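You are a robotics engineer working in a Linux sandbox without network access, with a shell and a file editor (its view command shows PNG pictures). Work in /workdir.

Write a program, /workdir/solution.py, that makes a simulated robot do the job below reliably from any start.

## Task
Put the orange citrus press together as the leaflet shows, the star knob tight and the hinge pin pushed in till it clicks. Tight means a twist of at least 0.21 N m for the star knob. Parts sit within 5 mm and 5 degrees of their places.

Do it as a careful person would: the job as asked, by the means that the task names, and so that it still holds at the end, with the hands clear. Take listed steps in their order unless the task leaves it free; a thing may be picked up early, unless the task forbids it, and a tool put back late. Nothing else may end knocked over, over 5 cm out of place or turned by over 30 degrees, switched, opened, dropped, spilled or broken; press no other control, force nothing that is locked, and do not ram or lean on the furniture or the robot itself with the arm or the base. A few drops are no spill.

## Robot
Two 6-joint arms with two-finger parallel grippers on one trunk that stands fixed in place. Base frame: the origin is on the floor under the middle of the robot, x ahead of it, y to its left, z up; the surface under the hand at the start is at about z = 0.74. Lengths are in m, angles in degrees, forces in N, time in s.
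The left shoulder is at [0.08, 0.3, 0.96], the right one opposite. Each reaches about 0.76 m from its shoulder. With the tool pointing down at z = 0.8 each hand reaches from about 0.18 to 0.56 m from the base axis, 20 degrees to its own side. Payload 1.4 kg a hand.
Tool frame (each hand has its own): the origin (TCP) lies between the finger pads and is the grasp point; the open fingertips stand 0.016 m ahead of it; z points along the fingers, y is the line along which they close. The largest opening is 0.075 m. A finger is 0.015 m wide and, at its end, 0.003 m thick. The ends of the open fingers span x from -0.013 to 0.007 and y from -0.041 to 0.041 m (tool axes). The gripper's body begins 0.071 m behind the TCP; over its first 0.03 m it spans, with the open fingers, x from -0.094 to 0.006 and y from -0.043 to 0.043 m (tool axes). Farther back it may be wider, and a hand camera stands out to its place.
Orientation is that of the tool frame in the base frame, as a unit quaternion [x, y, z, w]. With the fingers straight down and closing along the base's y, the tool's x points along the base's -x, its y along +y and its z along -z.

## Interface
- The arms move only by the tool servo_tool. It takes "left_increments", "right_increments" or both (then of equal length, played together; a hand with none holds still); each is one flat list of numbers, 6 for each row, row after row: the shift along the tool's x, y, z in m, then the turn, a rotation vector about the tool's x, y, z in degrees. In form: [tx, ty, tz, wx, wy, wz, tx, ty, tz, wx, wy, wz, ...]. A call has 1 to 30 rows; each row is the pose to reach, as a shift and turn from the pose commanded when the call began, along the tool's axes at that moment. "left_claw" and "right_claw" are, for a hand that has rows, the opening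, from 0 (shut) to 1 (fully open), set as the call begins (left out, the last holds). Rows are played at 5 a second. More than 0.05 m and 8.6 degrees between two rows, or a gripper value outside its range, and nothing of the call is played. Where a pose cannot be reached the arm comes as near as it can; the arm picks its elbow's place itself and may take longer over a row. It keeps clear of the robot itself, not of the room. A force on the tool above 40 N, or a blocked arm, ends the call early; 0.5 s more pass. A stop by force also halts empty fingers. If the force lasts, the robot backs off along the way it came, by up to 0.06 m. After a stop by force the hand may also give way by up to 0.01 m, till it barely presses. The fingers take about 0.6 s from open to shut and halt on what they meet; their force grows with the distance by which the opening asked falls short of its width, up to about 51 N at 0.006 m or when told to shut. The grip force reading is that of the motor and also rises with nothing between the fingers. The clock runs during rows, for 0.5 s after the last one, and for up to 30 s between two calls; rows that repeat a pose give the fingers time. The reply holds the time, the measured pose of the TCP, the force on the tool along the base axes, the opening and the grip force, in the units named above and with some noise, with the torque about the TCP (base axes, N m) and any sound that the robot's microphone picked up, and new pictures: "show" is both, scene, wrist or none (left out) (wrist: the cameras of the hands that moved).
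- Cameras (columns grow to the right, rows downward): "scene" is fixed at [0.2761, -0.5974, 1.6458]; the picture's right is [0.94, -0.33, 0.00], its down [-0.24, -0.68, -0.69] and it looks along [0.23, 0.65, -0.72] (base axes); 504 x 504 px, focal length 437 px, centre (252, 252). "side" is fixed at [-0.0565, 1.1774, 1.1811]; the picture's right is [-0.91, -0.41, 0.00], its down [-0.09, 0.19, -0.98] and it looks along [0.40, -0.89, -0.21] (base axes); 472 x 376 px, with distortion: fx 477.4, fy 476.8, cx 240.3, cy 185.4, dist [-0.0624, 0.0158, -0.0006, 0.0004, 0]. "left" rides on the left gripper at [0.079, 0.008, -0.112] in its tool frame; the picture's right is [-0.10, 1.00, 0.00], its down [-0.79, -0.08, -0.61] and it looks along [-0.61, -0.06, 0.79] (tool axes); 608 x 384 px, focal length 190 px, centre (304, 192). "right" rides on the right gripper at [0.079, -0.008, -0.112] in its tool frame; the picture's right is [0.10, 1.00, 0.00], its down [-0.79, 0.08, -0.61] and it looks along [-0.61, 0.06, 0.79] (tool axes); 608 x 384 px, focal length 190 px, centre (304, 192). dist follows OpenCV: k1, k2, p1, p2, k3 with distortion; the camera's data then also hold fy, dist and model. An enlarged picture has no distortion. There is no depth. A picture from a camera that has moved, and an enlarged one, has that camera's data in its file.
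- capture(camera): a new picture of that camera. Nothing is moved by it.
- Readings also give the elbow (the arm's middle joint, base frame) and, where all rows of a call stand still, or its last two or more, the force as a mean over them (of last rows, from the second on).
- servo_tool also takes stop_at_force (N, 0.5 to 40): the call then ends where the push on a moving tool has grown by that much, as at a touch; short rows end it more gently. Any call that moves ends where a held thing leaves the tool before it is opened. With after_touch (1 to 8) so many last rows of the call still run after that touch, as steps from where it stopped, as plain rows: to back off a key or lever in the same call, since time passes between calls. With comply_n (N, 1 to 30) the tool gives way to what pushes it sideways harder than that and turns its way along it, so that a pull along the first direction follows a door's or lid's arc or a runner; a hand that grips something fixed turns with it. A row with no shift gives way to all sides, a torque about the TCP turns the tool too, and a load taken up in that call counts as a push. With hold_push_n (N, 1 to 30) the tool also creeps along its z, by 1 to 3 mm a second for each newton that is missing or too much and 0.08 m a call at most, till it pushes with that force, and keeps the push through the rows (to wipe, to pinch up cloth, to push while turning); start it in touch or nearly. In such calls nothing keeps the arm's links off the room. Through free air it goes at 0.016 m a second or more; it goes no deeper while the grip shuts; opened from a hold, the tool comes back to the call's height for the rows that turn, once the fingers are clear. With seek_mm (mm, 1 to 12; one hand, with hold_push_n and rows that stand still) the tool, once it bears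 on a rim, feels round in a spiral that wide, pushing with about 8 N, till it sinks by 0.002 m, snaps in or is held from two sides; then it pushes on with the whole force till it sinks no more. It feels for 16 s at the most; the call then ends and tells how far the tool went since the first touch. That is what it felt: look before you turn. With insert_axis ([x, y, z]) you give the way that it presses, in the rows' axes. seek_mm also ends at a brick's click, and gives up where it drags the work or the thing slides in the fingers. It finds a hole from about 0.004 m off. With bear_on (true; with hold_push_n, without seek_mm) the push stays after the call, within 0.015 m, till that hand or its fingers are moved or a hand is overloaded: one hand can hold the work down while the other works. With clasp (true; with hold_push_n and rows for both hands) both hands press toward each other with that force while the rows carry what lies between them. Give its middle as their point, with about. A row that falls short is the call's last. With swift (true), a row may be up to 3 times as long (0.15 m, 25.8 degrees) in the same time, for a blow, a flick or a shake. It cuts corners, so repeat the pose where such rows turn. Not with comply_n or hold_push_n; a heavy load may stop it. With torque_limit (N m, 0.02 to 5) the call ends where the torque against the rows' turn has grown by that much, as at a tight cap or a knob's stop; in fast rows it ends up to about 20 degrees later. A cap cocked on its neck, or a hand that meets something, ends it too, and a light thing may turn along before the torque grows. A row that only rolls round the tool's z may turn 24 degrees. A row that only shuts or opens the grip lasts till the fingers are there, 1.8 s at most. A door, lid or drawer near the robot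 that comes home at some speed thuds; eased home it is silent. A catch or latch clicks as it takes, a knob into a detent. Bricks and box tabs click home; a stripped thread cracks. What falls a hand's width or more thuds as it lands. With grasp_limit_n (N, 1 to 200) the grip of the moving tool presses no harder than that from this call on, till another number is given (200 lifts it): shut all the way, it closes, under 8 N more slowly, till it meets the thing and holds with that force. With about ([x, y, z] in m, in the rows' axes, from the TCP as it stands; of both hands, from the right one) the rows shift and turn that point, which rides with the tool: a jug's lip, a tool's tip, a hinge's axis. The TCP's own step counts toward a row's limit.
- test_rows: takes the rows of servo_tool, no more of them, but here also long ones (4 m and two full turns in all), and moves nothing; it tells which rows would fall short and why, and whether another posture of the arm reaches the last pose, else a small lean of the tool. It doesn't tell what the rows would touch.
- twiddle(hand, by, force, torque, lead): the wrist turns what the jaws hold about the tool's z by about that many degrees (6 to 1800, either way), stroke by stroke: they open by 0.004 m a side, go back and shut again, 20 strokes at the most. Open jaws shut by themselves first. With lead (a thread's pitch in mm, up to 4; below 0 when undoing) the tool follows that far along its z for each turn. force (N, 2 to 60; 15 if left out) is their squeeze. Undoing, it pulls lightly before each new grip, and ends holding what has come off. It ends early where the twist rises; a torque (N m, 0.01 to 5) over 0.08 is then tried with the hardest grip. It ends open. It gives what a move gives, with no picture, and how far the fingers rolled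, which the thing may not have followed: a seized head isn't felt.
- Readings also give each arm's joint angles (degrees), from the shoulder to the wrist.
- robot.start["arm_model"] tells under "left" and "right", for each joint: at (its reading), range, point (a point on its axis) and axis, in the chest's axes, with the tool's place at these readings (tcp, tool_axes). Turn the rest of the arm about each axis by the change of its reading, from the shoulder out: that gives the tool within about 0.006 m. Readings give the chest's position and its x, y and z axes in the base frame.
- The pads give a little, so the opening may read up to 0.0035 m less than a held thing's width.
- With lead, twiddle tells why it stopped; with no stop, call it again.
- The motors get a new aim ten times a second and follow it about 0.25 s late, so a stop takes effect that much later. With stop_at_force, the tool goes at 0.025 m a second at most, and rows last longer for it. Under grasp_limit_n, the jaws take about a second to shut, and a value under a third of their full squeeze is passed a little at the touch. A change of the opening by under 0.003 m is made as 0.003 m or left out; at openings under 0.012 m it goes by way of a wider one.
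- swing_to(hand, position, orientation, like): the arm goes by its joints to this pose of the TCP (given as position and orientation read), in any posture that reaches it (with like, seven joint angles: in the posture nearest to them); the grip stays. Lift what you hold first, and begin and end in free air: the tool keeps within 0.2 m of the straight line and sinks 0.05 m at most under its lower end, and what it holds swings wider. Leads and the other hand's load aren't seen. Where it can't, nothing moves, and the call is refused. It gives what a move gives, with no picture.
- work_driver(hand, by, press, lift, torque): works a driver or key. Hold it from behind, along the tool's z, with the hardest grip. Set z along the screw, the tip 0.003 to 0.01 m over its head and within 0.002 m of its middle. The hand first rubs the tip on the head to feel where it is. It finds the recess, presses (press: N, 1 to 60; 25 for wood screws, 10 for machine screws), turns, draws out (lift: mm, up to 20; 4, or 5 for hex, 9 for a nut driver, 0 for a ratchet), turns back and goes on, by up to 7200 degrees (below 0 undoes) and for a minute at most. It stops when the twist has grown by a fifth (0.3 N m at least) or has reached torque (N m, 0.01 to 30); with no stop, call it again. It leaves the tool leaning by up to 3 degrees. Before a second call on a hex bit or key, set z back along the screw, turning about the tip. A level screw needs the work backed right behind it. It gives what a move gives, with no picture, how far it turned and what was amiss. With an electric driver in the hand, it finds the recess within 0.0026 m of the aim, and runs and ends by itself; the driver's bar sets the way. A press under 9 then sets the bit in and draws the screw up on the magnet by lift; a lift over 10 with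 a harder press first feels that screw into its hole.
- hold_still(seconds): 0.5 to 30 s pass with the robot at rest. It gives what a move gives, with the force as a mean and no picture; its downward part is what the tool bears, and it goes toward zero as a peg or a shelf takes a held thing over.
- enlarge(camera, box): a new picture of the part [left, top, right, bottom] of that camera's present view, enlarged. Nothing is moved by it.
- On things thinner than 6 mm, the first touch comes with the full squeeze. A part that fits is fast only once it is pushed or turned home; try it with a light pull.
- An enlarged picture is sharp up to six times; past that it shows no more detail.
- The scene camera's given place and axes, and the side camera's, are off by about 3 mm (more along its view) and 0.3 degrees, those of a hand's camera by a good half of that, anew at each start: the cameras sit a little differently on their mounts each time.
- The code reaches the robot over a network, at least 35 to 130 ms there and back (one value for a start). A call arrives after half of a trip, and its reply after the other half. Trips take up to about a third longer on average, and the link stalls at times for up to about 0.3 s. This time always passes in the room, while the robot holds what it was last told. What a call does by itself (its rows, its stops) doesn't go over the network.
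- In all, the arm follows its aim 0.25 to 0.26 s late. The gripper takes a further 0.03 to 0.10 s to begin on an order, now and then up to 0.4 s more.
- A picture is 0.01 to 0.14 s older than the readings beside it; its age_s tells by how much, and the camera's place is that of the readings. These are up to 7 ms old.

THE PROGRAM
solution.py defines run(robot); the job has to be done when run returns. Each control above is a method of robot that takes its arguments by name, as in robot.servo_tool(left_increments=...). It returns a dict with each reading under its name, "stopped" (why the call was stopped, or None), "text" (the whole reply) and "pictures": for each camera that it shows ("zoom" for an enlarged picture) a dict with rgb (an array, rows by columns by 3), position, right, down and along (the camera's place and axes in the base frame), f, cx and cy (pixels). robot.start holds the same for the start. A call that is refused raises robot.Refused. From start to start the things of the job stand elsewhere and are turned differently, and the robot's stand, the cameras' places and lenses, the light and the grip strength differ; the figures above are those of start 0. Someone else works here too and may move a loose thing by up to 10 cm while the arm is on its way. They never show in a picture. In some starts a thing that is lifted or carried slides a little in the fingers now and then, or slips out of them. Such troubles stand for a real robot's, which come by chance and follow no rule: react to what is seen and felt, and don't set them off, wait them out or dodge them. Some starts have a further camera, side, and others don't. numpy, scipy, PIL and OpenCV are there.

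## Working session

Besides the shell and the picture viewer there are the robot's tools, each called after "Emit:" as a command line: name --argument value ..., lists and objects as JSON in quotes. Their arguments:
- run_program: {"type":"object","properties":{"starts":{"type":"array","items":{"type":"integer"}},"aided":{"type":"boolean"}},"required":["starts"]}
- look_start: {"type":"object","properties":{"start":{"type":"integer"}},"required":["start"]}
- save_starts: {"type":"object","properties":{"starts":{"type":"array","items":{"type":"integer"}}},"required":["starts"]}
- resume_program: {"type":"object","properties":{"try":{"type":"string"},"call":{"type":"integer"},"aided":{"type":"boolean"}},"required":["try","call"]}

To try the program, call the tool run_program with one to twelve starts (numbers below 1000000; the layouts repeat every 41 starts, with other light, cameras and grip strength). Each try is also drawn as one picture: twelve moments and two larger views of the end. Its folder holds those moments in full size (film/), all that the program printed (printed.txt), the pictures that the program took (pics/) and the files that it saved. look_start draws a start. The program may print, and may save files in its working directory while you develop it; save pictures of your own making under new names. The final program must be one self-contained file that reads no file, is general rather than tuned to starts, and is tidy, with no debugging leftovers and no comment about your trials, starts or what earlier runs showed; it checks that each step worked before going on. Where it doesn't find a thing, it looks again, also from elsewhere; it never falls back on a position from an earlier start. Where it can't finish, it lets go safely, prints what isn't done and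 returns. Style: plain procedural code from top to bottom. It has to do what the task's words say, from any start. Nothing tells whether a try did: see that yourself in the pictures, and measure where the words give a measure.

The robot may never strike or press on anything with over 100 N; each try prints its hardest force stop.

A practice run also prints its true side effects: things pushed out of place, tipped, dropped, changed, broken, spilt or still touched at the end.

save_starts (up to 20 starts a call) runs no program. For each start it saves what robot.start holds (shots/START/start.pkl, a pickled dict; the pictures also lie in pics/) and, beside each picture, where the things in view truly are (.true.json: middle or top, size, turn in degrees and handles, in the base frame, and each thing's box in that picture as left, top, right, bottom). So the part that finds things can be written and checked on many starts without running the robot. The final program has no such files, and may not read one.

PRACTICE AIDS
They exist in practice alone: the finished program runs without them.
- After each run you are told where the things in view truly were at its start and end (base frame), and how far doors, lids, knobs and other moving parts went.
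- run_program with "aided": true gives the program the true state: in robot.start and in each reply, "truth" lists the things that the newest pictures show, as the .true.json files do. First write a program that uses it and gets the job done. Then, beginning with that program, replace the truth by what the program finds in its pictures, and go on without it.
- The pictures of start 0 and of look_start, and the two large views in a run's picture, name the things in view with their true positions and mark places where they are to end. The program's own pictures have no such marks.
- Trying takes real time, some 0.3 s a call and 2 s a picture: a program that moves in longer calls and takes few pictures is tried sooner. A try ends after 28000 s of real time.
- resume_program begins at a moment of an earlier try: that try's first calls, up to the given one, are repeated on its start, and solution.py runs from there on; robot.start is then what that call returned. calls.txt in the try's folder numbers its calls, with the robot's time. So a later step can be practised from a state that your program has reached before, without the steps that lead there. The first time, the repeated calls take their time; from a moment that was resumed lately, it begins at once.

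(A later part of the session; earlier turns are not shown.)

```bash
cd /workdir; cat src/j_steps.py
```

```text
# ---------------------------------------------------------------- finding everything

SEARCH_ORDER = ('board', 'stand', 'ring', 'lever', 'head', 'funnel', 'cone', 'pin', 'knob')


def missing():
    return [name for name in SEARCH_ORDER if name not in world['value']]


def find_in_press(camera, name):
    """Looks whether a missing part that has been handled sits in the press, home or anywhere on its way in."""
    if name not in set(MATE) & {tried[0] for tried in world['tried']} or not known('stand') or not in_press(MATE[name]):
        return False
    outs = np.arange(LOOSE.get(name, 0) / 2, MOUTH[name], 0.012)
    guesses = moved([place_of(name)] * len(outs), outs[:, None] * way_out(name))
    view, fits = photograph(camera, carried(guesses, MESH[name]['shell']).reshape(-1, 3), 0.025), []
    for guess in guesses if view else ():
        believe_in_press(name, guess, spread(0.001, 1.5))
        fits.append(dict(best_fit(view, name, spread(0.005, (4, 7, 12))), guess=guess))
    forget(name)
    fits = [fit for fit in fits if convincing(fit) and fit['score'] > 0.45]
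    if fits:
        best = max(fits, key=lambda fit: fit['evidence'])
        believe_in_press(name, best['guess'], spread(0.001, 1.5))
        learn(name, best)
    return known(name)


def look_for_missing(camera, views, wary=False):
    plan = plan_view(views, AREA)
    for name in missing():
        least = 0.6 if wary and name in ('knob', 'pin') else 0.3
        if not find_in_press(camera, name) and not find(camera, plan, name, RESTS[name], least) and name in FALLEN:
            find(camera, plan, name, FALLEN[name], max(least, 0.45))


def look_below(hand):
    """Looks for the smaller missing parts round the point at which a hand's camera is aimed."""
    eye = where(hand + ' camera')
    sight = unit(where(hand)[:3, 3] - 0.06 * UP - eye[:3, 3])
    names = [name for name in missing() if name in MATE and not find_in_press(hand, name)]
    if names and sight[2] < -0.4:
        middle = (eye[:3, 3] + sight * (BOARD_TOP - eye[2, 3]) / sight[2])[:2]
        plan = plan_view([whole_view(hand)], np.array([middle - 0.12, middle + 0.12]))
        for name in names:
            find(hand, plan, name, RESTS[name] + FALLEN.get(name, []), 0.45)


def look_from_afar(wary):
    wide = photograph('scene', [(x, y, z) for x in AREA[:, 0] for y in AREA[:, 1] for z in (TABLE, 0.8)], 0)
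    if not known('board'):
        find('scene', plan_view([wide], AREA), 'board', RESTS['board'], 0.3)
    near = photograph('scene', corners('board'), 0.07) if known('board') else None
    look_for_missing('scene', [view for view in (wide, near) if view], wary)


def survey(wanted):
    """Finds what is not known: from the scene camera with the arms out of the way, then from the hands' cameras.

    The small black parts have their likenesses. After trouble, a faint one counts only if nothing else is found."""
    for hand in HANDS:
        park(hand)
    look_from_afar(world['troubles'] > 0)
    for hand, azimuth in (('left', -35), ('right', 35), ('left', 0), ('right', 0)):
        if set(missing()) & {'board', 'stand', wanted} and not held_by(hand):
            travel(hand, arm_pose(hand, np.array([azimuth, 5, 75, 75, 0, 0])))
            look_for_missing(hand, [whole_view(hand)])
            park(hand)
    if set(missing()) & {'board', 'stand', wanted}:
        world['empty'].clear()
        look_from_afar(False)
    for name in ('board', 'stand', wanted):
        if not known(name):
            raise Trouble('the ' + TITLE[name] + ' is nowhere to be seen')
    reach = max(corners(name)[:, 0].max() for name in ['board', 'stand'] + loose_parts()) + 0.03
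    world['far'] = max(reach, world['far'] if world['tried'] else 0)


# ---------------------------------------------------------------- taking and putting down

SLIDE = spread((0.003, 0.001, 0.003), (2, 7, 2))


def in_grip(seat, covariance):
    """A doubt of shifts along the tool's axes and turns about its TCP, as it bears on a part that is held at seat."""
    lever_arm = np.eye(6)
    lever_arm[:3, 3:] = np.cross(seat[:3, 3], np.eye(3))
    return in_axes_of(seat, lever_arm @ covariance @ lever_arm.T)


def lying(name, T):
    """How surely a part that was put down at T lies there."""
    if name == 'stand':
        return in_axes_of(T, spread((0.005, 0.005, 0.0004), (0.12, 0.12, 3)))
    return in_axes_of(T, spread((0.004, 0.004, 0.002), (3, 3, 6))) + spread(0, (0, 0, 20 * (name == 'knob')))


def lose(name):
    forget(name)
    raise Trouble('the ' + TITLE[name] + ' is not where it was')


def look_at(hand, name, slack):
    """Measures a part from where the hand is, or from farther out if the slab is in the way."""
    if gap(where(hand), lookout(hand, name, where(hand)))[0] > 0.01:
        glide(hand, lookout(hand, name, where(hand)))
    view = photograph(hand, corners(name), 0.015)
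    if not measure(view, name, slack):
        if in_sight(view, name) and best_fit(view, name)['colour'] < 0.1:
            world['empty'].append((name, middle_of(name, where(name))))
        lose(name)


def measure_held(view, name):
    """Measures how a part sits in the fingers. Tells whether it is there, or at least hidden from view."""
    slide = in_grip(world['value'][name], SLIDE)
    doubt(name, slide / 50)
    return measure(view, name, slide) or not in_sight(view, name) or measure(view, name, 6 * slide)


def check_held(hand, view, name):
    if opening(hand) < 0.0005 or not measure_held(view, name):
        raise Trouble('the ' + TITLE[name] + ' is not in the fingers as it was')


def find_in_hand(hand, name):
    """Measures a held part that may have swung round between the fingers."""
    seat, best = world['value'][name], None
    view = whole_view(hand)
    for angle in (0, -20, 20, -40, 40, -60, 60, -80, 80):
        guess = turn('y', angle) @ seat
        believe(name, guess, 2 * in_grip(guess, SLIDE), hand)
        found = dict(best_fit(view, name), guess=guess)
        if convincing(found) and (best is None or found['evidence'] > best['evidence'] + 2):
            best = found
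    guess = best['guess'] if best else seat
    believe(name, guess, 2 * in_grip(guess, SLIDE), hand)
    if best:
        learn(name, best)
    return bool(best)


def approach(hand, name, grasp):
    """Brings the open hand to where it waits before a grasp, looking at the part from close by on the way."""
    def waiting():
        tool = where(name) @ grasp['T']
        tools = np.array([tool, tool @ stand_off(name)])
        cramped = name != 'stand' and gaps(hand, tools, open_for(grasp), obstacles(name)).min() < -0.0035
        if cramped or room(hand, tools).min() < -1.5:
            raise Trouble('the ' + TITLE[name] + ' lies otherwise than it seemed')
        return tools[1]

    park(other(hand))
    if name == 'stand':
        travel(hand, overlook(hand, name, waiting()), open_for(grasp))
        look_at(hand, name, lying(name, where(name)))
    travel(hand, lookout(hand, name, waiting()), open_for(grasp))
    for _ in range(3):
        look_at(hand, name, lying(name, where(name)))
        if np.less(gap(where(hand), lookout(hand, name, waiting())), (0.004, 3)).all():
            break
        check_free(hand, glide(hand, lookout(hand, name, waiting())))
    if gap(where(hand), waiting())[0] > 0.006:
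        check_free(hand, glide(hand, waiting()))


def take(hand, name, grasp):
    """Shuts the fingers on a part."""
    world['tried'].append((name, hand, grasp['T']))
    approach(hand, name, grasp)
    tool = where(name) @ grasp['T']
    near = tool @ blend(np.eye(4), stand_off(name), 0.1)
    if not glide(hand, near, 0.35, stop_at_force=16) or gap(where(hand), near)[0] > 0.009:
        glide(hand, tool @ stand_off(name))
        lose(name)
    settle(hand, tool, 0.001, 3)
    # The jaws centre the part and square it up; along the fingers it stays as it was met.
    off = offset_of(grasp['T'], inv(where(name)) @ where(hand)) * (1, 0, 1, 0, 1, 0)
    if not max(grasp['width'] / 2 - 0.002, 0.0005) < grip(hand, 0) < grasp['width'] + 0.005:
        grip(hand, open_for(grasp))
        glide(hand, tool @ stand_off(name))
        lose(name)
    seat = inv(nudge(grasp['T'], off))
    believe(name, seat, in_grip(seat, spread((0.0012, 0.0008, 0.0012), (1, 2, 1.5))), hand)


def let_go(hand):
    relax(hand)
    grip(hand, min(opening(hand) + 0.012, 0.075))


def put_down(hand, name, spot, release=None):
    """Puts a part on the board at that spot. With release it is let go in that pose, from which it settles there."""
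    release = spot if release is None else moved(release, (BOARD_TOP - apply(release, SURFACE[name])[:, 2].min()) * UP)
    turned = inv(release) @ handiest(hand, name, release, LIFT * UP)
    spot, release = spot @ turned, release @ turned
    travel(hand, moved(release, LIFT * UP) @ inv(world['value'][name]))
    measure_held(photograph(hand, corners(name), 0.02), name)
    settle(hand, moved(release, 0.012 * UP) @ inv(world['value'][name]), 0.002, 2)
    glide(hand, release @ inv(world['value'][name]), 0.15, stop_at_force=12)
    let_go(hand)
    believe(name, spot, lying(name, spot))
    glide(hand, where(hand) @ stand_off(name))
    look_at(hand, name, lying(name, spot))


def put_aside(hand, name):
    """Puts a part down wherever the hand can, as it holds it."""
    spots = free_spots(name, STEADY[name], 400)
    costs = holding_costs(hand, name, spots) + [tilt_of(T) / 30 for T in spots]
    if not np.isfinite(costs).any():
        raise Trouble('there is no room to put the ' + TITLE[name] + ' down')
    put_down(hand, name, spots[costs.argmin()])


def give_up_holding(hand):
    """Lowers a part that sits in the fingers in an unknown way onto the board, and lets it go."""
    name = held_by(hand)
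    spots = free_spots(name, [(0, 0)], 200)
    tools = np.array([pose(where(hand)[:3, :3], moved(spot, 0.1 * UP)[:3, 3]) for spot in spots]).reshape(-1, 4, 4)
    if len(tools):
        travel(hand, tools[room(hand, tools).argmax()])
    glide(hand, moved(where(hand), (BOARD_TOP + 0.02 - where(hand)[2, 3]) * UP), 0.2, stop_at_force=8)
    let_go(hand)
    forget(name)
    rise(hand, 0.1)


def drag_to(spot, keenness=0.8):
    """Sends the hand that holds the stand to this spot, and beyond it by a share of what the arm gives way.

    The stand is heavier than the arm may carry, so the table goes on bearing a part of it. Gives how far off it is."""
    aim, reading = world['aim']['left'], world['reading']['left']
    goal = reading_for('left', spot @ inv(world['value']['stand']))
    goal[:3, :3] = from_rotvec(keenness * rotvec(aim[:3, :3] @ reading[:3, :3].T)) @ goal[:3, :3]
    goal[:2, 3] += keenness * (aim - reading)[:2, 3]
    if keenness:
        borne = -world['reply']['left_wrist_force'][2]
        goal[2, 3] = aim[2, 3] + np.clip((13.5 - borne) / 3000, -0.004, 0.004)
    rows = int(max(np.array(gap(aim, goal)) / (0.01, 5))) + 1
    servo('left', [blend(aim, goal, (k + 1) / rows) for k in range(rows)], onward=True)
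    measure_held(photograph('left', corners('stand')), 'stand')
    return gap(upright(where('stand')) @ STAND_MIDDLE, spot @ STAND_MIDDLE)


def move_stand():
    """Slides the stand to where the left arm can work straight above it."""
    grasp, path = choose_stand_carry()
    swept = cKDTree(carried(path, MESH['stand base']['shell']).reshape(-1, 3))
    for name in loose_parts():
        if swept.query(corners(name))[0].min() < 0.012 and not over_board(corners(name), 0.01).all():
            return carry(name, keep_clear=swept)
    take('left', 'stand', grasp)
    world['drags'] += 1
    by = np.unwrap([yaw_of(where('stand'))] + [yaw_of(T) for T in path], period=360)
    path = stand_path(where('stand'), by[-1] - by[0])
    for _ in range(4):
        if world['reply']['left_wrist_force'][2] > -12:
            drag_to(path[0])
    for k, spot in enumerate(path[1:], 2):
        within = (0.016, 9) if k < len(path) else (0.008, 5)
        if opening('left') < 0.012 or not any(np.less(drag_to(spot), within).all() for _ in range(5)):
            break
    for _ in range(2):
        drag_to(upright(where('stand')), 0)
    spot = upright(where('stand'))
    grip('left', open_for(grasp))
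    believe('stand', spot, lying('stand', spot))
    glide('left', spot @ grasp['T'] @ stand_off('stand'))
    look_at('left', 'stand', 2 * lying('stand', spot))


# ---------------------------------------------------------------- fitting

NEARBY = dict(ring=['stand'], funnel=['ring', 'stand'], cone=['ring', 'funnel'], head=['ring', 'stand'],
              knob=['head'], lever=['head'], pin=['head', 'knob'])


def off_place(name):
    """How far a part is from its place: out along its way in, to the side, and the angle."""
    T = place_of(name)
    out = (where(name) - T)[:3, 3] @ way_out(name)
    angle = min(gap(where(name), T @ turned)[1] for turned in SYMMETRY[name])
    if name in ('funnel', 'cone', 'knob', 'pin'):
        axis = 0 if name == 'pin' else 2
        angle = np.degrees(np.arccos(min(where(name)[:3, axis] @ T[:3, axis], 1)))
    return out, np.linalg.norm((where(name) - T)[:3, 3] - out * way_out(name)), angle


def in_fit(name):
    """Whether a part has gone through the mouth of its fit."""
    if not (known(name) and known(MATE[name]) and known('stand')):
        return False
    out, aside, angle = off_place(name)
    return -0.01 < out < MOUTH[name] - 0.004 and aside < 0.006 and angle < 12


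def is_through():
    """Whether the pin is in the lever's eye, where it stays when it is let go."""
    return in_fit('pin') and off_place('pin')[0] < LOOSE['pin'] + 0.004


def is_seated(name):
    """Whether a part sits in its place, or, if it is still to be fastened, on its way there."""
    if not in_press(name) or not known('stand'):
        return in_press(name)
    out, aside, angle = off_place(name)
    if name == 'knob':
        return out < LOOSE[name] + 0.007 and aside < 0.004 and angle < 8
    if name == 'pin':
        return is_through()
    # All but the lever are centred by their fits once they are down and level.
    return np.hypot(out, aside * (1 if name == 'lever' else 0.4)) < 0.0042 and angle < 4.5


def measure_neighbours(view, name):
    """Measures the parts of the press round a part's place. Tells whether any of them was found."""
    return any([measure(view, part) for part in NEARBY[name]])


def look_in_press(hand, name, slack):
    """Measures a part of the press together with its neighbours."""
    view = photograph(hand, corners(name), 0.025)
    measure_neighbours(view, name)
    return measure(view, name, slack)


def photograph_fit(hand, name):
    """A picture of a held part together with its place."""
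    middle, near = place_of(name)[:3, 3], apply(place_of(name), MESH[name]['shell'])
    near = near[np.linalg.norm(near - middle, axis=1) < 0.1]
    return photograph(hand, np.vstack([near, middle, corners(name)]), 0.025)


def look_at_fit(hand, name):
    """Measures a held part and the parts of the press that it is to meet, in one picture.
< truncated lines 339-487 >
    if not look_in_press(hand, name, spread(0.004, 6)):
        lose(name)


def put_in(hand, name):
    """Puts a held part into the press: the pin as far as it goes easily, the knob till it is tight."""
    if name == 'knob':
        start_thread(hand)
        return screw_down(hand)
    turned = inv(place_of(name)) @ handiest(hand, name, place_of(name), ENTRY[name] * way_out(name))
    bring(hand, name, turned)
    slide_in(hand, name, turned)
    leave(hand, name)


# ---------------------------------------------------------------- the star knob

KNOB_GRASP = shift(0, 0, 0.027) @ turn('y', 180) @ shift(0.003)


def round_stud(grasp, first, last, out=0.0, lead=0.0):
    """Tool poses that turn clockwise about the stud from one angle to another, sinking by lead a turn."""
    angles = np.linspace(first, last, int(abs(last - first) / 5) + 2)
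    poses = [shift(0, 0, out - lead * (a - first) / 360) @ turn('z', -a) for a in angles]
    return place_of('knob') @ np.array(poses) @ grasp


def longest_stroke(hand, grasp, out):
    """The angles between which the wrist can turn about the stud."""
    angles, tools = np.linspace(0, 360, 74), round_stud(grasp, 0, 360, out)
    order = np.argsort(arm_joints(hand, tools)[0][:, 5])
    runs = np.split(order, np.flatnonzero(room(hand, tools)[order] < 5))
    run = max(runs, key=len)[1:]
    if len(run) < 15:
        raise Trouble('the wrist has no room to turn the star knob')
    return angles[run[0]], angles[run[0]] + (angles[run[-1]] - angles[run[0]]) % 360


def holds_fast(hand):
    """Tries with a light pull whether the thread has caught what the hand holds."""
    relax(hand)
    before = where(hand)
    glide(hand, moved(before, 0.009 * UP), 0.06, stop_at_force=9)
    return (where(hand) - before)[2, 3] < 0.004


def start_thread(hand):
    """Sets the held knob on its stud and turns it on with a light push."""
    first, last = longest_stroke(hand, inv(world['value']['knob']), LOOSE['knob'])
    turned, pressed = turn('z', -first), LOOSE['knob'] - 0.003
    bring(hand, 'knob', turned)
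    for radius in (0.0015, 0.0025, 0.003, 0.002):
        sway_in(hand, 'knob', turned, pressed, radius, 1)
        look_at_fit(hand, 'knob')
        follow(hand, round_stud(inv(world['value']['knob']), first, last, pressed), onward=True, stop_at_force=20)
        look_at_fit(hand, 'knob')
        if holds_fast(hand):
            return
        follow(hand, round_stud(inv(world['value']['knob']), last, first, ENTRY['knob']), 2, swift=True)
        line_up(hand, 'knob', turned, MOUTH['knob'] + 0.003)
    raise Trouble('the star knob does not catch on its thread')


def stud_angle(hand, first):
    """How far the hand is turned about the stud, counted like the angles of a stroke that begins at first."""
    return first + wrap(-yaw_of(inv(place_of('knob')) @ where(hand) @ inv(KNOB_GRASP)) - first - 120) + 120


def tighten(hand, first, last):
    """Turns on in small steps with the hardest grip while the twist rises. Tells whether the knob is tight."""
    grip(hand, 0)
    twists = []
    for angle in np.arange(stud_angle(hand, first) + 3, last, 3)[:20]:
        reply = servo(hand, [reading_for(hand, round_stud(KNOB_GRASP, angle, angle)[0])] * 2, onward=True)
        twists.append(reply[hand + '_ft_torque'][2])
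        if len(twists) > 1 and min(twists[-2:]) > TIGHT:
            return opening(hand) > 0.025
        if len(twists) > 3 and max(twists[-3:]) < 0.13:
            break
    return False


def look_at_knob(hand):
    """Measures the knob, which has been turned on its stud. Gives how far up it is."""
    guess = PLACE['knob'] @ shift(0, 0, np.clip(off_place('knob')[0] - 0.0006, 0, LOOSE['knob']))
    believe('knob', guess, spread((0.0003, 0.0003, 0.002), (0.5, 0.5, 20)), 'stand')
    if not look_in_press(hand, 'knob', spread(0.003, (10, 10, 0))) or off_place('knob')[2] > 8:
        lose('knob')
    return off_place('knob')[0]


def screw_down(hand):
    """Turns the knob, which has caught on its thread, stroke by stroke until it is tight.

    Far from its seat the strokes are quick, and the grip is so light that it would slip before it did harm."""
    first, last = longest_stroke(hand, KNOB_GRASP, 0)
    believe_in_press('knob', where('knob'), spread(0.001, 1))
    for _ in range(int(3600 / (last - first))):
        relax(hand)
        grip(hand, 0.06)
        follow(hand, round_stud(KNOB_GRASP, stud_angle(hand, first), first), 3, swift=True)
        far = look_at_knob(hand) > 0.0015
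        settle(hand, round_stud(KNOB_GRASP, first, first)[0], 0.0012, 2)
        if grip(hand, 0, 12 if far else 200) < 0.025:
            continue
        stroke = round_stud(KNOB_GRASP, first, last, lead=0.00125)
        if not follow(hand, stroke, 2 if far else 1, onward=True, swift=far, torque_limit=0.2):
            if tighten(hand, first, last):
                relax(hand)
                grip(hand, 0.06)
                if look_at_knob(hand) < 0.002:
                    world['fast'].add('knob')
                    return glide(hand, where(hand) @ stand_off('knob'))
    raise Trouble('the star knob does not screw down')


def return_to_knob():
    """Brings the open hand back round a knob that is on its stud."""
    first, _ = longest_stroke('left', KNOB_GRASP, 0)
    park('right')
    tool = round_stud(KNOB_GRASP, first, first)[0]
    travel('left', tool @ stand_off('knob'), 0.06)
    look_at_knob('left')
    glide('left', round_stud(KNOB_GRASP, first, first)[0], stop_at_force=12)


# ---------------------------------------------------------------- the hinge pin and the lever

def across_fork(grasp, span, above):
    """Where the fingers, so far apart, meet the pin's head and the fork.

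    The far one ends so far above the pin's axis; the hand is tilted so that the near one reaches down to it."""
    far_end = shift(0.03, 0.0146, 0.0213 + above)
    level = shift(0, 0.0146 - span / 2) @ grasp['T'] @ shift(0, 0, -above)
    return where('head') @ far_end @ turn('x', 5) @ inv(far_end) @ level


def pin_span():
    """From the end of the pin's head to the far side of the fork."""
    return HOME_SPAN + off_place('pin')[0]


def squeeze(hand, grasp, above):
    """Shuts the fingers in steps, keeping the far one where it is, and opens them. Gives how far apart they stayed."""
    for width in (0.064, 0.055, 0):
        span = max(min(width, pin_span()), HOME_SPAN, opening(hand) - 0.01)
        servo(hand, [reading_for(hand, across_fork(grasp, span, above))] * 3, width, onward=True)
        if width and opening(hand) > width + 0.004:
            grip(hand, 0)
            break
    span = opening(hand)
    grip(hand, 0.075)
    went = pin_span() - np.clip(span + 0.001, HOME_SPAN, pin_span())
    believe_in_press('pin', moved(where('pin'), -went * way_out('pin')), spread(0.0015, 2))
    return span


def choose_squeeze(above):
    """The hand that can best reach across the fork, and how it does so."""
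    tree, ways = obstacles('pin'), []
    grasps = [g for turned in (0, 180) for g in pinch((30, 0, 21.3), 55, (0, 10, 20, 30), (16,), ('z', turned))]
    for hand in HANDS:
        for grasp in grasps:
            tools = np.array([across_fork(grasp, pin_span(), height) for height in (above, 0.04)])
            if gaps(hand, tools, 0.075, tree).min() > 0:
                ways.append((min(room(hand, tools).min(), 8) - 4 * grasp['cost'], hand, grasp))
    if not ways or max(way[0] for way in ways) < -3:
        raise Trouble('no hand can reach the hinge pin')
    return max(ways, key=lambda way: way[0])[1:]


def click_pin():
    """Squeezes the pin home between the fingers, so that the push does not tip the stand.

    The far finger has to stay just clear of the hole, where the pin's tip comes out."""
    above = 0.0055
    hand, grasp = choose_squeeze(above)
    park(other(hand))
    travel(hand, across_fork(grasp, pin_span(), 0.03), 0.075)
    for _ in range(4):
        for height in (above + 0.012, above + 0.009, above):
            if not look_in_press(hand, 'pin', spread((0.005, 0.001, 0.001), 2)):
                lose('pin')
            settle(hand, across_fork(grasp, pin_span(), height), 0.0006, 3)
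        world['heard'] = 0
        span = squeeze(hand, grasp, above)
        if world['heard']:
            world['fast'].add('pin')
            break
        above += 0.0015 * (0.054 < span < 0.06) - 0.0015 * (span < 0.045)
    glide(hand, across_fork(grasp, pin_span(), 0.05))
    look_in_press(hand, 'pin', spread((0.005, 0.001, 0.001), 2))
    if 'pin' not in world['fast']:
        raise Trouble('the hinge pin does not click')


def straighten_lever():
    """The lever has play in the fork, so the pin may push it askew. The jaws set it straight with a light grip."""
    grasps, tree = [grasp for grasp in grasps_of('lever') if grasp['fits']], obstacles('lever')
    costs = np.array([hold_costs(hand, 'lever', place_of('lever')[None], grasps, tree, least_gap=-0.002)[0][0]
                      for hand in HANDS])
    hand, grasp = HANDS[costs.argmin() // len(grasps)], grasps[costs.argmin() % len(grasps)]
    if np.isinf(costs.min()):
        raise Trouble('no hand can reach the lever')
    park(other(hand))
    travel(hand, place_of('lever') @ grasp['T'] @ stand_off('lever'), 0.04)
    for _ in range(4):
        believe_in_press('lever', place_of('lever'), spread(0.0005, (1.5, 1.5, 2.5)))
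        if not look_in_press(hand, 'lever', spread(0.001, 3)):
            raise Trouble('the lever is not to be seen in the fork')
        straight = blend(place_of('lever'), where('stand') @ PLACE['lever'], 0.5)
        _, halfway_aside, _ = apply(inv(straight) @ where('lever'), (0.09, 0, 0))
        if abs(halfway_aside) < 0.002:
            return world['fast'].add('lever')
        glide(hand, straight @ grasp['T'] @ shift(0, 0, -0.004), stop_at_force=12)
        settle(hand, straight @ grasp['T'], 0.0006)
        grip(hand, 0, 8)
        grip(hand, 0.04)
        glide(hand, straight @ grasp['T'] @ stand_off('lever'))
    raise Trouble('the lever does not stay straight')


# ---------------------------------------------------------------- carrying

def withdraw(hand):
    """Lifts what the hand holds clear: out of its fit if it is in it, else a little way up. Lets go if it sticks."""
    name, start = held_by(hand), where(hand)
    relax(hand)
    out, aside, _ = off_place(name) if known(MATE[name]) and known('stand') else (1, 1, 0)
    if aside < 0.015 and -0.01 < out < ENTRY[name]:
        glide(hand, moved(where(hand), (ENTRY[name] + 0.006 - out) * way_out(name)), 0.2)
    else:
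        rise(hand, LIFT)
    if gap(world['aim'][hand], world['reading'][hand])[0] > 0.01 and world['reply'][hand + '_wrist_force'][2] < -12:
        glide(hand, start, 0.2)
        let_go(hand)
        glide(hand, where(hand) @ stand_off(name))
        lose(name)


def carry(name, keep_clear=None):
    """Takes a part and fits it, or brings it to a spot from which it can be fitted, or clears the way for that."""
    way = choose_carry(name, keep_clear)
    hand, name = way['hand'], way['name']
    take(hand, name, way['grasp'])
    if name == 'ring' and in_fit(name):
        lower(hand, name, np.eye(4))
        return leave(hand, name)
    withdraw(hand)
    if way.get('rough'):
        give_up_holding(hand)
        return look_below(hand)
    check_held(hand, photograph(hand, corners(name), 0.02), name)
    if way['spot'] is not None:
        put_down(hand, name, way['spot'], way['release'] if name == 'knob' else None)
    elif can_fit(hand, name):
        put_in(hand, name)
    else:
        world['tried'] += 2 * world['tried'][-1:]
        put_aside(hand, name)


def can_fit(hand, name):
    return np.isfinite(holding_costs(hand, name, place_of(name)[None], ENTRY[name] * way_out(name))[0])


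# ---------------------------------------------------------------- the job

def is_done(name):
    return name in world['fast'] or (name not in LOOSE and is_seated(name))


def recover():
    """After trouble: gets the hands clear, and finds out what they still hold and what lies under them."""
    for hand in HANDS:
        name = held_by(hand)
        if name and (opening(hand) < 0.0005 or name == 'stand'):
            forget(name)
        elif name and (is_through() if name == 'pin' else in_fit(name)):
            leave(hand, name)
        if held_by(hand):
            withdraw(hand)
            if not find_in_hand(hand, name):
                give_up_holding(hand)
        elif not is_parked(hand):
            grip(hand, max(opening(hand), 0.02) + 0.02 * (name == 'stand'))
            rise(hand, 0.05)
            look_below(hand)


def next_step():
    """Does the next thing to be done, leaving alone what lies under later parts. Tells whether there was one."""
    last = max(k for k, name in enumerate(PARTS) if in_press(name))
    left = PARTS[last + (last == 0 or is_done(PARTS[last])):]
    name = left[0] if left else 'stand'
    holder = next((hand for hand in HANDS if held_by(hand)), None)
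    if 'lever' in world['fast']:
        return False
    if set(missing()) & {'board', 'stand', name}:
        survey(name)
    elif not left:
        straighten_lever()
    elif holder and held_by(holder) == name and world['troubles'] % 2 and can_fit(holder, name):
        put_in(holder, name)
    elif holder:
        put_aside(holder, held_by(holder))
    elif name == 'ring' and not stand_is_handy() and world['drags'] < 8:
        move_stand()
    elif name == 'pin' and is_seated(name):
        click_pin()
    elif name == 'knob' and is_seated(name):
        return_to_knob()
        screw_down('left')
    else:
        carry(name)
    return True


def let_go_safely(hand):
    """Puts down what the hand still holds, and takes it out of the way."""
    for step in (lambda: put_aside(hand, held_by(hand)), lambda: give_up_holding(hand), lambda: let_go(hand)):
        try:
            if held_by(hand):
                step()
        except (Trouble, world['robot'].Refused):
            pass
    try:
        park(hand)
    except (Trouble, world['robot'].Refused):
        rise(hand, 0.08)


def run(robot):
    begin(robot)
    for hand in HANDS:
        rise(hand, 1.01 - where(hand)[2, 3])
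    troubles = []
    for _ in range(60):
        try:
            if world['troubled']:
                world['troubled'] = False
                recover()
            if len(troubles) > 15 or troubles[-5:] == 5 * (troubles[-1:] or ['']) or not next_step():
                break
        except (Trouble, robot.Refused) as trouble:
            troubles.append(str(trouble))
            world.update(troubled=True, troubles=len(troubles))
    for hand in HANDS:
        let_go_safely(hand)
    undone = [TITLE[name] for name in PARTS[1:] if not is_done(name)]
    if undone or 'lever' not in world['fast']:
        print('Not done: ' + ', '.join(undone or ['setting the lever straight']) + '.', *troubles[-1:])
```

```bash
cd /workdir; sed -n 335,492p src/j_steps.py
```

```text
def look_at_fit(hand, name):
    """Measures a held part and the parts of the press that it is to meet, in one picture.

    If these are not there, the stand has been moved or the arm is not where it is believed to be."""
    view = photograph_fit(hand, name)
    check_held(hand, view, name)
    if not measure_neighbours(view, name) and any(in_sight(view, part) for part in NEARBY[name]):
        doubt('stand', lying('stand', where('stand')))
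        if not measure_neighbours(view, name) and not in_fit(name):
            doubt(hand + ' joints', JOINT_ERRORS)
            lose('stand')


def tool_for(name, turned, out):
    """The tool pose at which the held part is so far out from its place."""
    return moved(place_of(name) @ turned, out * way_out(name)) @ inv(world['value'][name])


def check_reach(hand, name, turned, out):
    if room(hand, tool_for(name, turned, out)) < -2:
        raise Trouble('the ' + TITLE[name] + ' has slid so far in the fingers that it cannot be fitted')


def line_up(hand, name, turned, out):
    for _ in range(4):
        look_at_fit(hand, name)
        check_reach(hand, name, turned, out)
        distance, angle = gap(where(hand), tool_for(name, turned, out))
        settle(hand, tool_for(name, turned, out))
        if distance < 0.002 and angle < 1:
            break


def sideways(name):
    """The two directions across a part's way in; the lever has room enough along the fork."""
    ahead = where('stand')[:3, 0]
    return np.array([np.cross(way_out(name), ahead), ahead * (0.3 if name == 'lever' else 0.9)])


def sway_in(hand, name, turned, end, radius, calls=2):
    """Goes in slowly, swaying to all sides, so that a part that lands on an edge finds its way before it bears hard."""
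    rows = []
    for k in range(1, 30 * calls + 1):
        s = k / (30 * calls)
        sway = radius * min(1, k / 7, 6 * (1 - s)) * np.array([np.sin(2 * np.pi * k / 7), np.cos(2 * np.pi * k / 9)])
        out = MOUTH[name] + 0.002 + s * (end - MOUTH[name] - 0.002)
        rows.append(reading_for(hand, moved(tool_for(name, turned, out), sway @ sideways(name))))
    for k, some in enumerate(np.split(np.array(rows), calls)):
        if servo(hand, some, onward=k > 0, stop_at_force=16)['stopped']:
            break


def feel_in(hand, name, turned, end):
    """Goes in by small steps, each from where the hand has got to, until a held part is so far out from its place.

    Where it gets no farther it feels round in a spiral. The soft joints' lag is made up for, within bounds."""
    stuck, ahead = 0, np.zeros(3)
    while stuck < 24 and off_place(name)[0] > end:
        out = off_place(name)[0]
        sway = 0.0005 * np.sqrt(stuck) * np.array([np.sin(stuck), np.cos(stuck)]) @ sideways(name)
        goal = moved(tool_for(name, turned, out - 0.0015), sway)
        if servo(hand, [reading_for(hand, moved(goal, ahead))], onward=True, stop_at_force=16)['stopped']:
            break
        ahead = np.clip(ahead + 0.7 * (goal - where(hand))[:3, 3], (-0.004, -0.004, -0.006), 0.004)
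        stuck += out - off_place(name)[0] < 0.0005


def bring(hand, name, turned):
    """Brings a held part, turned in that way, to the mouth of its fit. Shortly before, both are looked at."""
    travel(hand, tool_for(name, turned, ENTRY[name] + 0.006), short_by=0.07)
    check_held(hand, photograph(hand, corners(name), 0.02), name)
    measure_neighbours(photograph_fit(hand, name), name)
    check_reach(hand, name, turned, ENTRY[name])
    travel(hand, tool_for(name, turned, ENTRY[name] + 0.006))
    if ENTRY[name] - MOUTH[name] > 0.01:
        line_up(hand, name, turned, ENTRY[name])
    glide(hand, tool_for(name, turned, MOUTH[name] + 0.004), 0.2, stop_at_force=12)
    line_up(hand, name, turned, MOUTH[name] + 0.003)


def through_mouth(hand, name, turned, attempt):
    """Puts a held part a little way into its fit. Tells whether it went in."""
    if name == 'lever' or (name == 'pin' and attempt):
        sway_in(hand, name, turned, MOUTH[name] - 0.0075, (0.0018, 0.0025, 0.003)[attempt % 3])
    elif name == 'funnel' or attempt:
        feel_in(hand, name, turned, MOUTH[name] - 0.0065)
    else:
        glide(hand, tool_for(name, turned, MOUTH[name] - 0.009), 0.08, stop_at_force=14)
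    look_at_fit(hand, name)
    return in_fit(name)


def lower(hand, name, turned):
    """Pushes a held part on through its fit. Tells whether it got to its place.

    The ring arm wedges on the column if it tilts, so it goes down in stages and is levelled between them."""
    for _ in range(8 if name == 'ring' else 1):
        out, _, angle = off_place(name)
        if name == 'ring' and angle > 1.5:
            relax(hand)
            settle(hand, tool_for(name, turned, out), 0.0015, 2)
        stage = out - 0.014 if name == 'ring' and out > 0.055 else -0.001
        glide(hand, tool_for(name, turned, stage), 0.12, stop_at_force=14)
        look_at_fit(hand, name)
        if off_place(name)[0] < 0.004:
            return True
    return False


def push_through(hand, name, turned):
    """Pushes the held pin on through the lever's eye. Tells whether its tip got to the far ear.

    The push is brisk and short, since a lasting one of that force would tip the stand."""
    for beyond in (0.005, 0.007, 0.008):
        if off_place(name)[0] > 0.021:
            settle(hand, tool_for(name, turned, 0.03), 0.001, 2)
            look_at_fit(hand, name)
        home = moved(where(hand), -off_place(name)[0] * way_out(name))
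        servo(hand, [reading_for(hand, moved(home, out * way_out(name))) for out in (-beyond, 0.013, 0.013, 0.013)])
        relax(hand)
        doubt(hand, FLEX)
        look_at_fit(hand, name)
        if off_place(name)[0] < LOOSE[name] + 0.002:
            break
    return is_through()


def slide_in(hand, name, turned):
    """Brings a held part through the mouth of its fit into its place.

    The ring arm is never drawn back up the column, since it would jam there and lift the stand."""
    push_on = push_through if name == 'pin' else lower
    for attempt in range(5):
        if through_mouth(hand, name, turned, attempt) and (push_on(hand, name, turned) or name == 'ring'):
            return
        relax(hand)
        glide(hand, moved(where(hand), (MOUTH[name] + 0.004 - off_place(name)[0]) * way_out(name)), 0.2)
        line_up(hand, name, turned, MOUTH[name] + 0.003)
    raise Trouble('the ' + TITLE[name] + ' does not go in')


def leave(hand, name):
    """Lets go of a part in the press and looks at how it sits."""
    let_go(hand)
    turned = min(SYMMETRY[name], key=lambda turned: gap(place_of(name) @ turned, where(name))[1])
    out = off_place(name)[0] * (name in LOOSE or off_place(name)[0] > 0.005)
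    believe_in_press(name, moved(place_of(name) @ turned, out * way_out(name)), spread(0.001, 1.5))
    glide(hand, where(hand) @ stand_off(name))
    for slack in (spread(0.004, 6), spread(0.01, 20)):
        if look_in_press(hand, name, slack) and is_seated(name):
            return
    if not look_in_press(hand, name, spread(0.004, 6)):
        lose(name)


def put_in(hand, name):
```

```bash
cd /workdir; cat src/a_base.py src/i_move.py src/y_debug.py
```

```text
"""Puts the citrus press together: ring arm, funnel, reamer cone, fork head, star knob, lever and hinge pin.

The parts are found by fitting models of them to the pictures. The stand is slid to where the arms can work above it.
Each part is then taken, put down for another grasp if need be, and steered into its fit by the hand's camera.
"""
import numpy as np
import cv2
from scipy.spatial import cKDTree
from scipy.spatial.transform import Rotation


# ---------------------------------------------------------------- poses

UP = np.array([0.0, 0.0, 1.0])


def rot(axis, degrees):
    """Rotation matrix about 'x', 'y', 'z' or a vector."""
    if isinstance(axis, str):
        axis = np.eye(3)['xyz'.index(axis)]
    return cv2.Rodrigues(unit(axis) * np.radians(degrees))[0]


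def unit(v):
    v = np.asarray(v, float)
    return v / np.maximum(np.linalg.norm(v, axis=-1, keepdims=True), 1e-12)


def pose(R=None, p=(0, 0, 0)):
    T = np.eye(4)
    if R is not None:
        T[:3, :3] = R
    T[:3, 3] = p
    return T


def shift(x=0.0, y=0.0, z=0.0):
    return pose(None, (x, y, z))


def turn(axis, degrees):
    return pose(rot(axis, degrees))


def inv(T):
    return pose(T[:3, :3].T, -T[:3, :3].T @ T[:3, 3])


def apply(T, points):
    return np.asarray(points, float) @ T[:3, :3].T + T[:3, 3]


def carried(poses, points):
    """Points as each of many poses carries them."""
    return points @ poses[:, :3, :3].transpose(0, 2, 1) + poses[:, None, :3, 3]


def moved(poses, by):
    poses = np.array(poses)
    poses[..., :3, 3] += by
    return poses


def rotvec(R):
    """Rotation vector in degrees."""
    return Rotation.from_matrix(R[:3, :3]).as_rotvec(degrees=True)


def from_rotvec(w):
    return cv2.Rodrigues(np.radians(np.asarray(w, float)))[0]


def gap(A, B):
    """Distance (m) and angle (degrees) between two poses."""
    return np.linalg.norm(A[:3, 3] - B[:3, 3]), np.linalg.norm(rotvec(A[:3, :3].T @ B[:3, :3]))


def blend(A, B, s):
    R = A[:3, :3] @ from_rotvec(s * rotvec(A[:3, :3].T @ B[:3, :3]))
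    return pose(R, A[:3, 3] + s * (B[:3, 3] - A[:3, 3]))


def yaw_of(T):
    return np.degrees(np.arctan2(T[1, 0], T[0, 0]))


def tilt_of(T):
    return np.degrees(np.arccos(np.clip(T[2, 2], -1, 1)))


def wrap(degrees, period=360.0):
    return (degrees + period / 2) % period - period / 2


# ---------------------------------------------------------------- the arms

SHOULDER = {'left': np.array([0.06, 0.3, 0.96]), 'right': np.array([0.06, -0.3, 0.96])}
UPPER_ARM, FOREARM, WRIST_LINK, SHOULDER_OUT, ELBOW_BEND = 0.264, 0.2522, 0.074, 0.02, 13.75
WRIST_TO_TCP = np.array([0.044, 0.0, 0.1665])
JOINT_LOW = np.array([-148.0, -88, 14, -88, -88, -118])
JOINT_HIGH = np.array([148.0, 118, 175, 88, 88, 118])


def arm_pose(hand, q):
    """Tool pose for joints (azimuth, shoulder, elbow, pitch, side swing, roll)."""
    a2, a3, pitch = np.radians([q[1], q[1] + q[2] - ELBOW_BEND, q[1] + q[2] + q[3]])
    r = SHOULDER_OUT + UPPER_ARM * np.sin(a2) + FOREARM * np.sin(a3) + WRIST_LINK * np.sin(pitch)
    h = UPPER_ARM * np.cos(a2) + FOREARM * np.cos(a3) + WRIST_LINK * np.cos(pitch)
    R = rot('z', q[0]) @ rot('y', np.degrees(pitch)) @ rot('x', q[4]) @ rot('z', q[5])
    return pose(R, SHOULDER[hand] + rot('z', q[0]) @ [r, 0, h] + R @ WRIST_TO_TCP)


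def arm_joints(hand, T):
    """Joints for one or many tool poses, and the room (degrees) to the nearest limit."""
    R, p = T[..., :3, :3], T[..., :3, 3]
    w = p - R @ WRIST_TO_TCP - SHOULDER[hand]
    az = np.arctan2(w[..., 1], w[..., 0])
    c, s = np.cos(az)[..., None], np.sin(az)[..., None]
    row0, row1 = c * R[..., 0, :] + s * R[..., 1, :], c * R[..., 1, :] - s * R[..., 0, :]
    swing = -np.arcsin(np.clip(row1[..., 2], -1, 1))
    pitch = np.arctan2(row0[..., 2], R[..., 2, 2]) % (2 * np.pi)
    roll = np.arctan2(row1[..., 0], row1[..., 1])
    r = np.hypot(w[..., 0], w[..., 1]) - SHOULDER_OUT - WRIST_LINK * np.sin(pitch)
    h = w[..., 2] - WRIST_LINK * np.cos(pitch)
    cos_bend = (r * r + h * h - UPPER_ARM ** 2 - FOREARM ** 2) / (2 * UPPER_ARM * FOREARM)
    bend = np.arccos(np.clip(cos_bend, -1, 1))
    a2 = np.arctan2(r, h) - np.arctan2(FOREARM * np.sin(bend), UPPER_ARM + FOREARM * np.cos(bend))
    a3 = bend + np.radians(ELBOW_BEND)
    q = np.degrees(np.stack([az, a2, a3, pitch - a2 - a3, swing, roll], -1))
    return q, joint_room(q) - 100 * np.maximum(cos_bend - 1, 0)


def joint_room(q):
    """Degrees to the nearest joint limit; a nearly straight elbow counts as one."""
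    return np.minimum(np.minimum(q - JOINT_LOW, JOINT_HIGH - q).min(-1), 0.5 * (q[..., 2] - JOINT_LOW[2]) - 5)


# ---------------------------------------------------------------- moving

PARKED = {'left': np.array([125.0, -10, 110, 75, 0, 0]), 'right': np.array([-125.0, -10, 110, 75, 0, 0])}


def servo(hand, readings, width=None, onward=False, **options):
    """One call: the hand goes through these readings, counted from where it reads now.

    With onward they count from where it was last sent instead, so that a push or a load is not made up for."""
    steps = inv(world['aim' if onward else 'reading'][hand]) @ np.array(readings)
    options[hand + '_increments'] = [float(v) for D in steps for v in (*D[:3, 3], *rotvec(D))]
    if width is not None:
        options[hand + '_claw'] = float(np.clip(width / 0.075, 0, 1))
    reply = note(world['robot'].servo_tool(**options))
    world['aim'][hand] = world['reading'][hand] if reply['stopped'] else readings[-1]
    world['heard'] += any(sound in reply.get('heard', '') for sound in ('click', 'snap'))
    return reply


def follow(hand, path, pace=1.0, width=None, onward=False, **options):
    """Goes through a list of true poses, easing in and out. At pace 1 a row is 35 mm or 7 degrees at most.

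    Tells whether it got to the end without a stop."""
    path = [world['aim' if onward else 'reading'][hand]] + [reading_for(hand, T) for T in path]
    along = np.cumsum([0] + [max(np.array(gap(A, B)) / (0.035, 7)) / pace + 1e-9 for A, B in zip(path, path[1:])])
    count = int(np.ceil(along[-1] + min(2, along[-1])))
    marks = np.cumsum(np.minimum(1, np.minimum(np.arange(1, count + 1), np.arange(count, 0, -1)) / 2.5))
    marks = np.interp(marks / marks[-1] * along[-1], along, np.arange(len(path)))
    rows = [blend(path[k], path[k + 1], s - k) for s in marks for k in [min(int(s), len(path) - 2)]]
    for k, some in enumerate(np.array_split(rows, int(max(len(rows) / 30.01, along[-1] * pace / 25)) + 1)):
        if servo(hand, some, width, onward or k > 0, **options)['stopped']:
            return False
    return True


def glide(hand, T, pace=0.4, width=None, **options):
    return follow(hand, [blend(where(hand), T, s) for s in (0.25, 0.5, 0.75, 1)], pace, width, **options)


def settle(hand, T, within=0.0008, times=4):
    """Corrects the hand's pose, since the soft joints come to rest a little off."""
    for _ in range(times):
        distance, angle = gap(where(hand), T)
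        if distance < within and angle < 800 * within:
            break
        glide(hand, blend(where(hand), T, 1 if distance > 0.003 else 0.75), 0.3)


def relax(hand):
    """Sends the hand to where it is, so that it stops pushing."""
    follow(hand, [where(hand)], 0.2, onward=True)


def grip(hand, width, force=200):
    for _ in range(2):
        servo(hand, [world['aim'][hand]] * 3, width, onward=True, grasp_limit_n=force)
        if width == 0 or abs(opening(hand) - width) < 0.004:
            break
    return opening(hand)


def load_of(hand):
    name = held_by(hand)
    return None if name is None else apply(world['value'][name], MESH[name]['shell'])


def find_path(hand, goal, width):
    """Tool poses to the goal, straight in the joints or by way of higher postures, that keep clear of everything."""
    tree, load = obstacles(), load_of(hand)
    start, end = arm_joints(hand, np.array([where(hand), goal]))[0]
    at_ends = gaps(hand, np.array([where(hand), goal]), width, tree, load, passing=True) - 0.002
    dice = np.random.default_rng(0)
    ways = [[start, end]]
    for size in np.repeat(np.geomspace(4, 45, 12), 30):
        vias = []
        for s in ([dice.uniform(0, 1)], [dice.uniform(0, 0.25), dice.uniform(0.75, 1)])[dice.integers(2)]:
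            q = start + s * (end - start) + size * dice.normal(size=6) * (0.4, 0.3, 0.3, 0.5, 0.3, 0.3)
            q += size * dice.uniform(0, 1) * np.array([0, -1, 0, 1, 0, 0])
            vias.append(np.clip(q, JOINT_LOW + (4, 40, 20, 4, 4, 4), JOINT_HIGH - (4, 4, 25, 4, 4, 4)))
        ways.append([start, *vias, end])
    best, best_lack = None, np.inf
    for way in ways:
        q = np.vstack([np.linspace(a, b, int(np.abs((b - a) * (1, 1, 1, 0.6, 0.6, 0.5)).max() / 2) + 2)[1:]
                       for a, b in zip(way, way[1:])])
        tools = np.array([arm_pose(hand, x) for x in q])
        went = np.cumsum(np.linalg.norm(np.diff(tools[:, :3, 3], axis=0, prepend=where(hand)[None, :3, 3]), axis=1))
        wanted = np.minimum(0.02, np.minimum(at_ends[0] + 0.15 * went, at_ends[1] + 0.15 * (went[-1] - went)))
        for some in (slice(None, None, 5), slice(None)):
            lack = (wanted[some] - gaps(hand, tools[some], width, tree, load, passing=True)).max()
            if lack >= best_lack:
                break
        else:
            best, best_lack = tools, lack
            if lack <= 0:
                break
    return best if best_lack < 0.008 else None


def check_free(hand, unstopped):
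    """A move through free air has to end without a stop and near its aim."""
    if not unstopped or gap(world['aim'][hand], world['reading'][hand])[0] > 0.018:
        raise Trouble('the ' + hand + ' arm was stopped on its way')


def travel(hand, goal, width=None, short_by=0.0):
    """Brings the hand through free air to a pose, or on the way there as near to it as short_by."""
    path = find_path(hand, goal, max(opening(hand), width or 0))
    if path is None:
        raise Trouble('there is no clear way for the ' + hand + ' arm')
    path = path[np.minimum.accumulate(np.linalg.norm((path - goal)[:, :3, 3], axis=1)) >= short_by]
    if len(path):
        check_free(hand, follow(hand, path, 0.8 if held_by(hand) else 1.0, width))


def rise(hand, by):
    """Goes up by that much, or as far as the arm reaches."""
    poses = moved([where(hand)] * 9, np.linspace(0, by, 9)[:, None] * UP)
    spare = room(hand, poses)
    glide(hand, poses[np.cumprod(spare > min(spare[0], 1.0) - 1).sum() - 1])


def is_parked(hand):
    return abs(world['joints'][hand][0] - PARKED[hand][0]) < 10


def park(hand):
    """Swings an idle arm out of the other's way and out of the scene camera's view."""
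    if not is_parked(hand):
        travel(hand, arm_pose(hand, PARKED[hand]))


def other(hand):
    return HANDS[1 - HANDS.index(hand)]


# ================================================================ debug only
import time, pickle, traceback, copy, os
np.set_printoptions(precision=1, suppress=True, linewidth=220)
LOGF = open('log.txt', 'w', buffering=1)
DBG = dict(n=0, calls=0, truth={}, last=None)
TN = dict(ring='ring arm', head='fork head', lever='press lever', pin='hinge pin', knob='star knob', cone='reamer cone', funnel='juice funnel', stand='citrus press stand', board='parts board')
def log(*a): print(*a, file=LOGF)
def _centre(n):
    V = MESH[n]['V']; lo = V.min(0)
    if n in ('stand', 'cone'): lo[2] = 0
    return (V.max(0) + lo) / 2
def _err(n):
    t = DBG['truth'].get(TN.get(n))
    if t is None or not known(n): return ''
    return 'err %s' % (1000 * (apply(where(n), _centre(n)) - t['centre']))
def _state(): return copy.deepcopy({k: v for k, v in world.items() if k not in ('robot', 'reply')} | dict(reply={k: v for k, v in world['reply'].items() if k not in ('pictures', 'truth')}))
class _Spy:
    def __init__(s, robot):
        s.robot, s.start, s.Refused = robot, robot.start, robot.Refused
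        s.got(robot.start)
    def got(s, reply):
        tr = reply.get('truth'); DBG['t'] = reply.get('time_s', DBG.get('t', 0))
        if DBG['t'] > 1500: raise SystemError('time')
        if tr: DBG['truth'].update({t['name']: t for t in tr})
        for k in reply:
            if k not in DBG.setdefault('keys', set(reply)) and k not in ('pictures', 'truth') and not any(w in k for w in ('joints allow', 'mean force', 'times; it has', 'enlarged', 'fingers rolled', 'strokes', 'stops so far', 'stopped in row')): log('   EXTRA', k, reply[k])
        return reply
    def __getattr__(s, name):
        def call(**k):
            DBG['calls'] += 1
            return s.got(getattr(s.robot, name)(**k))
        return call
_begin = begin
def begin(robot): _begin(_Spy(robot))
_servo = servo
def servo(hand, readings, width=None, onward=False, **options):
    r = _servo(hand, readings, width, onward, **options)
    D = world['reading'][hand]; B = readings[-1]
    log('  #%d s %s n%d %s%s%s off %s %.1f F%s tq%.2f w%.1f %s' % (DBG['calls'], hand[0], len(readings), 'on ' * onward, '' if width is None else 'w=%.0f ' % (1000 * width), ' '.join(map(str, options.values())),
        1000 * (D - B)[:3, 3], gap(D, B)[1], np.round(r[hand + '_wrist_force']).astype(int), r[hand + '_ft_torque'][2], 1000 * opening(hand), r['stopped'] or ''))
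    return r
_enlarged = enlarged
def enlarged(camera, box):
    v = _enlarged(camera, box); v['id'] = DBG['calls']
    cv2.imwrite('v%03d.jpg' % v['id'], v['rgb'][..., ::-1], [1, 97])
    return v
_best_fit = best_fit
def best_fit(view, name, slack=0.0):
    t = time.process_time(); DBG['n'] += 1
    with open('fits.pkl', 'ab') as f: pickle.dump((DBG['n'], {k: view[k] for k in ('f', 'centre', 'size', 'camera', 'frame', 'id')}, name, slack, _state()), f)
    fit = _best_fit(view, name, slack); fit['n'] = DBG['n']; fit['T_'] = fit['T']
    log('  m%d #%d %s %s%s %s sc%.2f ev%.0f su%.0f co%.2f len%.0f d%s%s %.1fs' % (DBG['n'], view['id'], view['frame'][0], name, '~' * int(np.ndim(slack) > 0), 'ok' if convincing(fit) else 'NO', fit['score'], fit['evidence'], fit['surprise'], fit['colour'], 1000 * fit['length'], 1000 * fit['offset'][:3], np.degrees(fit['offset'][3:]), time.process_time() - t))
    return fit
_learn = learn
def learn(name, fit, new=False):
    _learn(name, fit, new)
    log('    learn m%d %s %s' % (fit['n'], _err(name), 'off %.1f %.1f %.1f' % tuple(np.array(off_place(name)) * (1000, 1000, 1)) if name in MATE and known(MATE[name]) and known('stand') and np.linalg.norm((where(name) - place_of(name))[:3, 3]) < 0.13 else ''))
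def _traced(name):
    f = globals()[name]
    def g(*a, **k):
        short = [x if isinstance(x, str) else ('lean%.0f w%.0f' % (np.degrees(np.arccos(-x['T'][2, 2])), 1000 * x['width']) if isinstance(x, dict) and 'T' in x else '%.4g' % x if isinstance(x, float) else '.') for x in a]
        log('%s(%s) #%d' % (name, ' '.join(short), DBG['calls'])); t = time.process_time()
        if name == 'next_step':
            with open('steps.pkl', 'ab') as h: pickle.dump((DBG['calls'], _state()), h)
        r = f(*a, **k)
        if name.startswith(('choose', 'find')) and time.process_time() - t > 3: log('   cpu %.1fs' % (time.process_time() - t))
        return r
    globals()[name] = g
for _n in 'look_below straighten_lever feel_in sway_in lower push_through tighten start_thread next_step take put_down put_aside move_stand line_up bring slide_in leave find survey screw_down click_pin recover find_in_hand give_up_holding'.split():
    if _n in globals(): _traced(_n)
def _after(name, say):
    f = globals()[name]
    def g(*a, **k):
        r = f(*a, **k); log(*say(r, *a)); return r
    globals()[name] = g
_after('drag_to', lambda r, spot, *a: ('     drag', 1000 * (inv(spot @ STAND_MIDDLE) @ where('stand') @ STAND_MIDDLE)[:3, 3], rotvec(inv(spot) @ where('stand'))))
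_after('holds_fast', lambda r, *a: ('   caught', r))
_after('squeeze', lambda r, hand, grasp, above: ('   squeeze', above, r, world['heard']))
def _trouble_init(s, text): Exception.__init__(s, text); log('TROUBLE', text)
Trouble.__init__ = _trouble_init
_run = run
def run(robot):
    t = time.time()
    try: _run(robot)
    except SystemError as e: log('STOP', e)
    except Exception:
        log(traceback.format_exc()); print(traceback.format_exc()[-200:])
    log('END calls', DBG['calls'], 'sim %.0fs' % DBG['t'], 'fast', sorted(world['fast']), 'real %.0fs cpu %.0fs' % (time.time() - t, time.process_time()), 'fitted', [n for n in PARTS if world['on'].get(n) == 'stand'])
```

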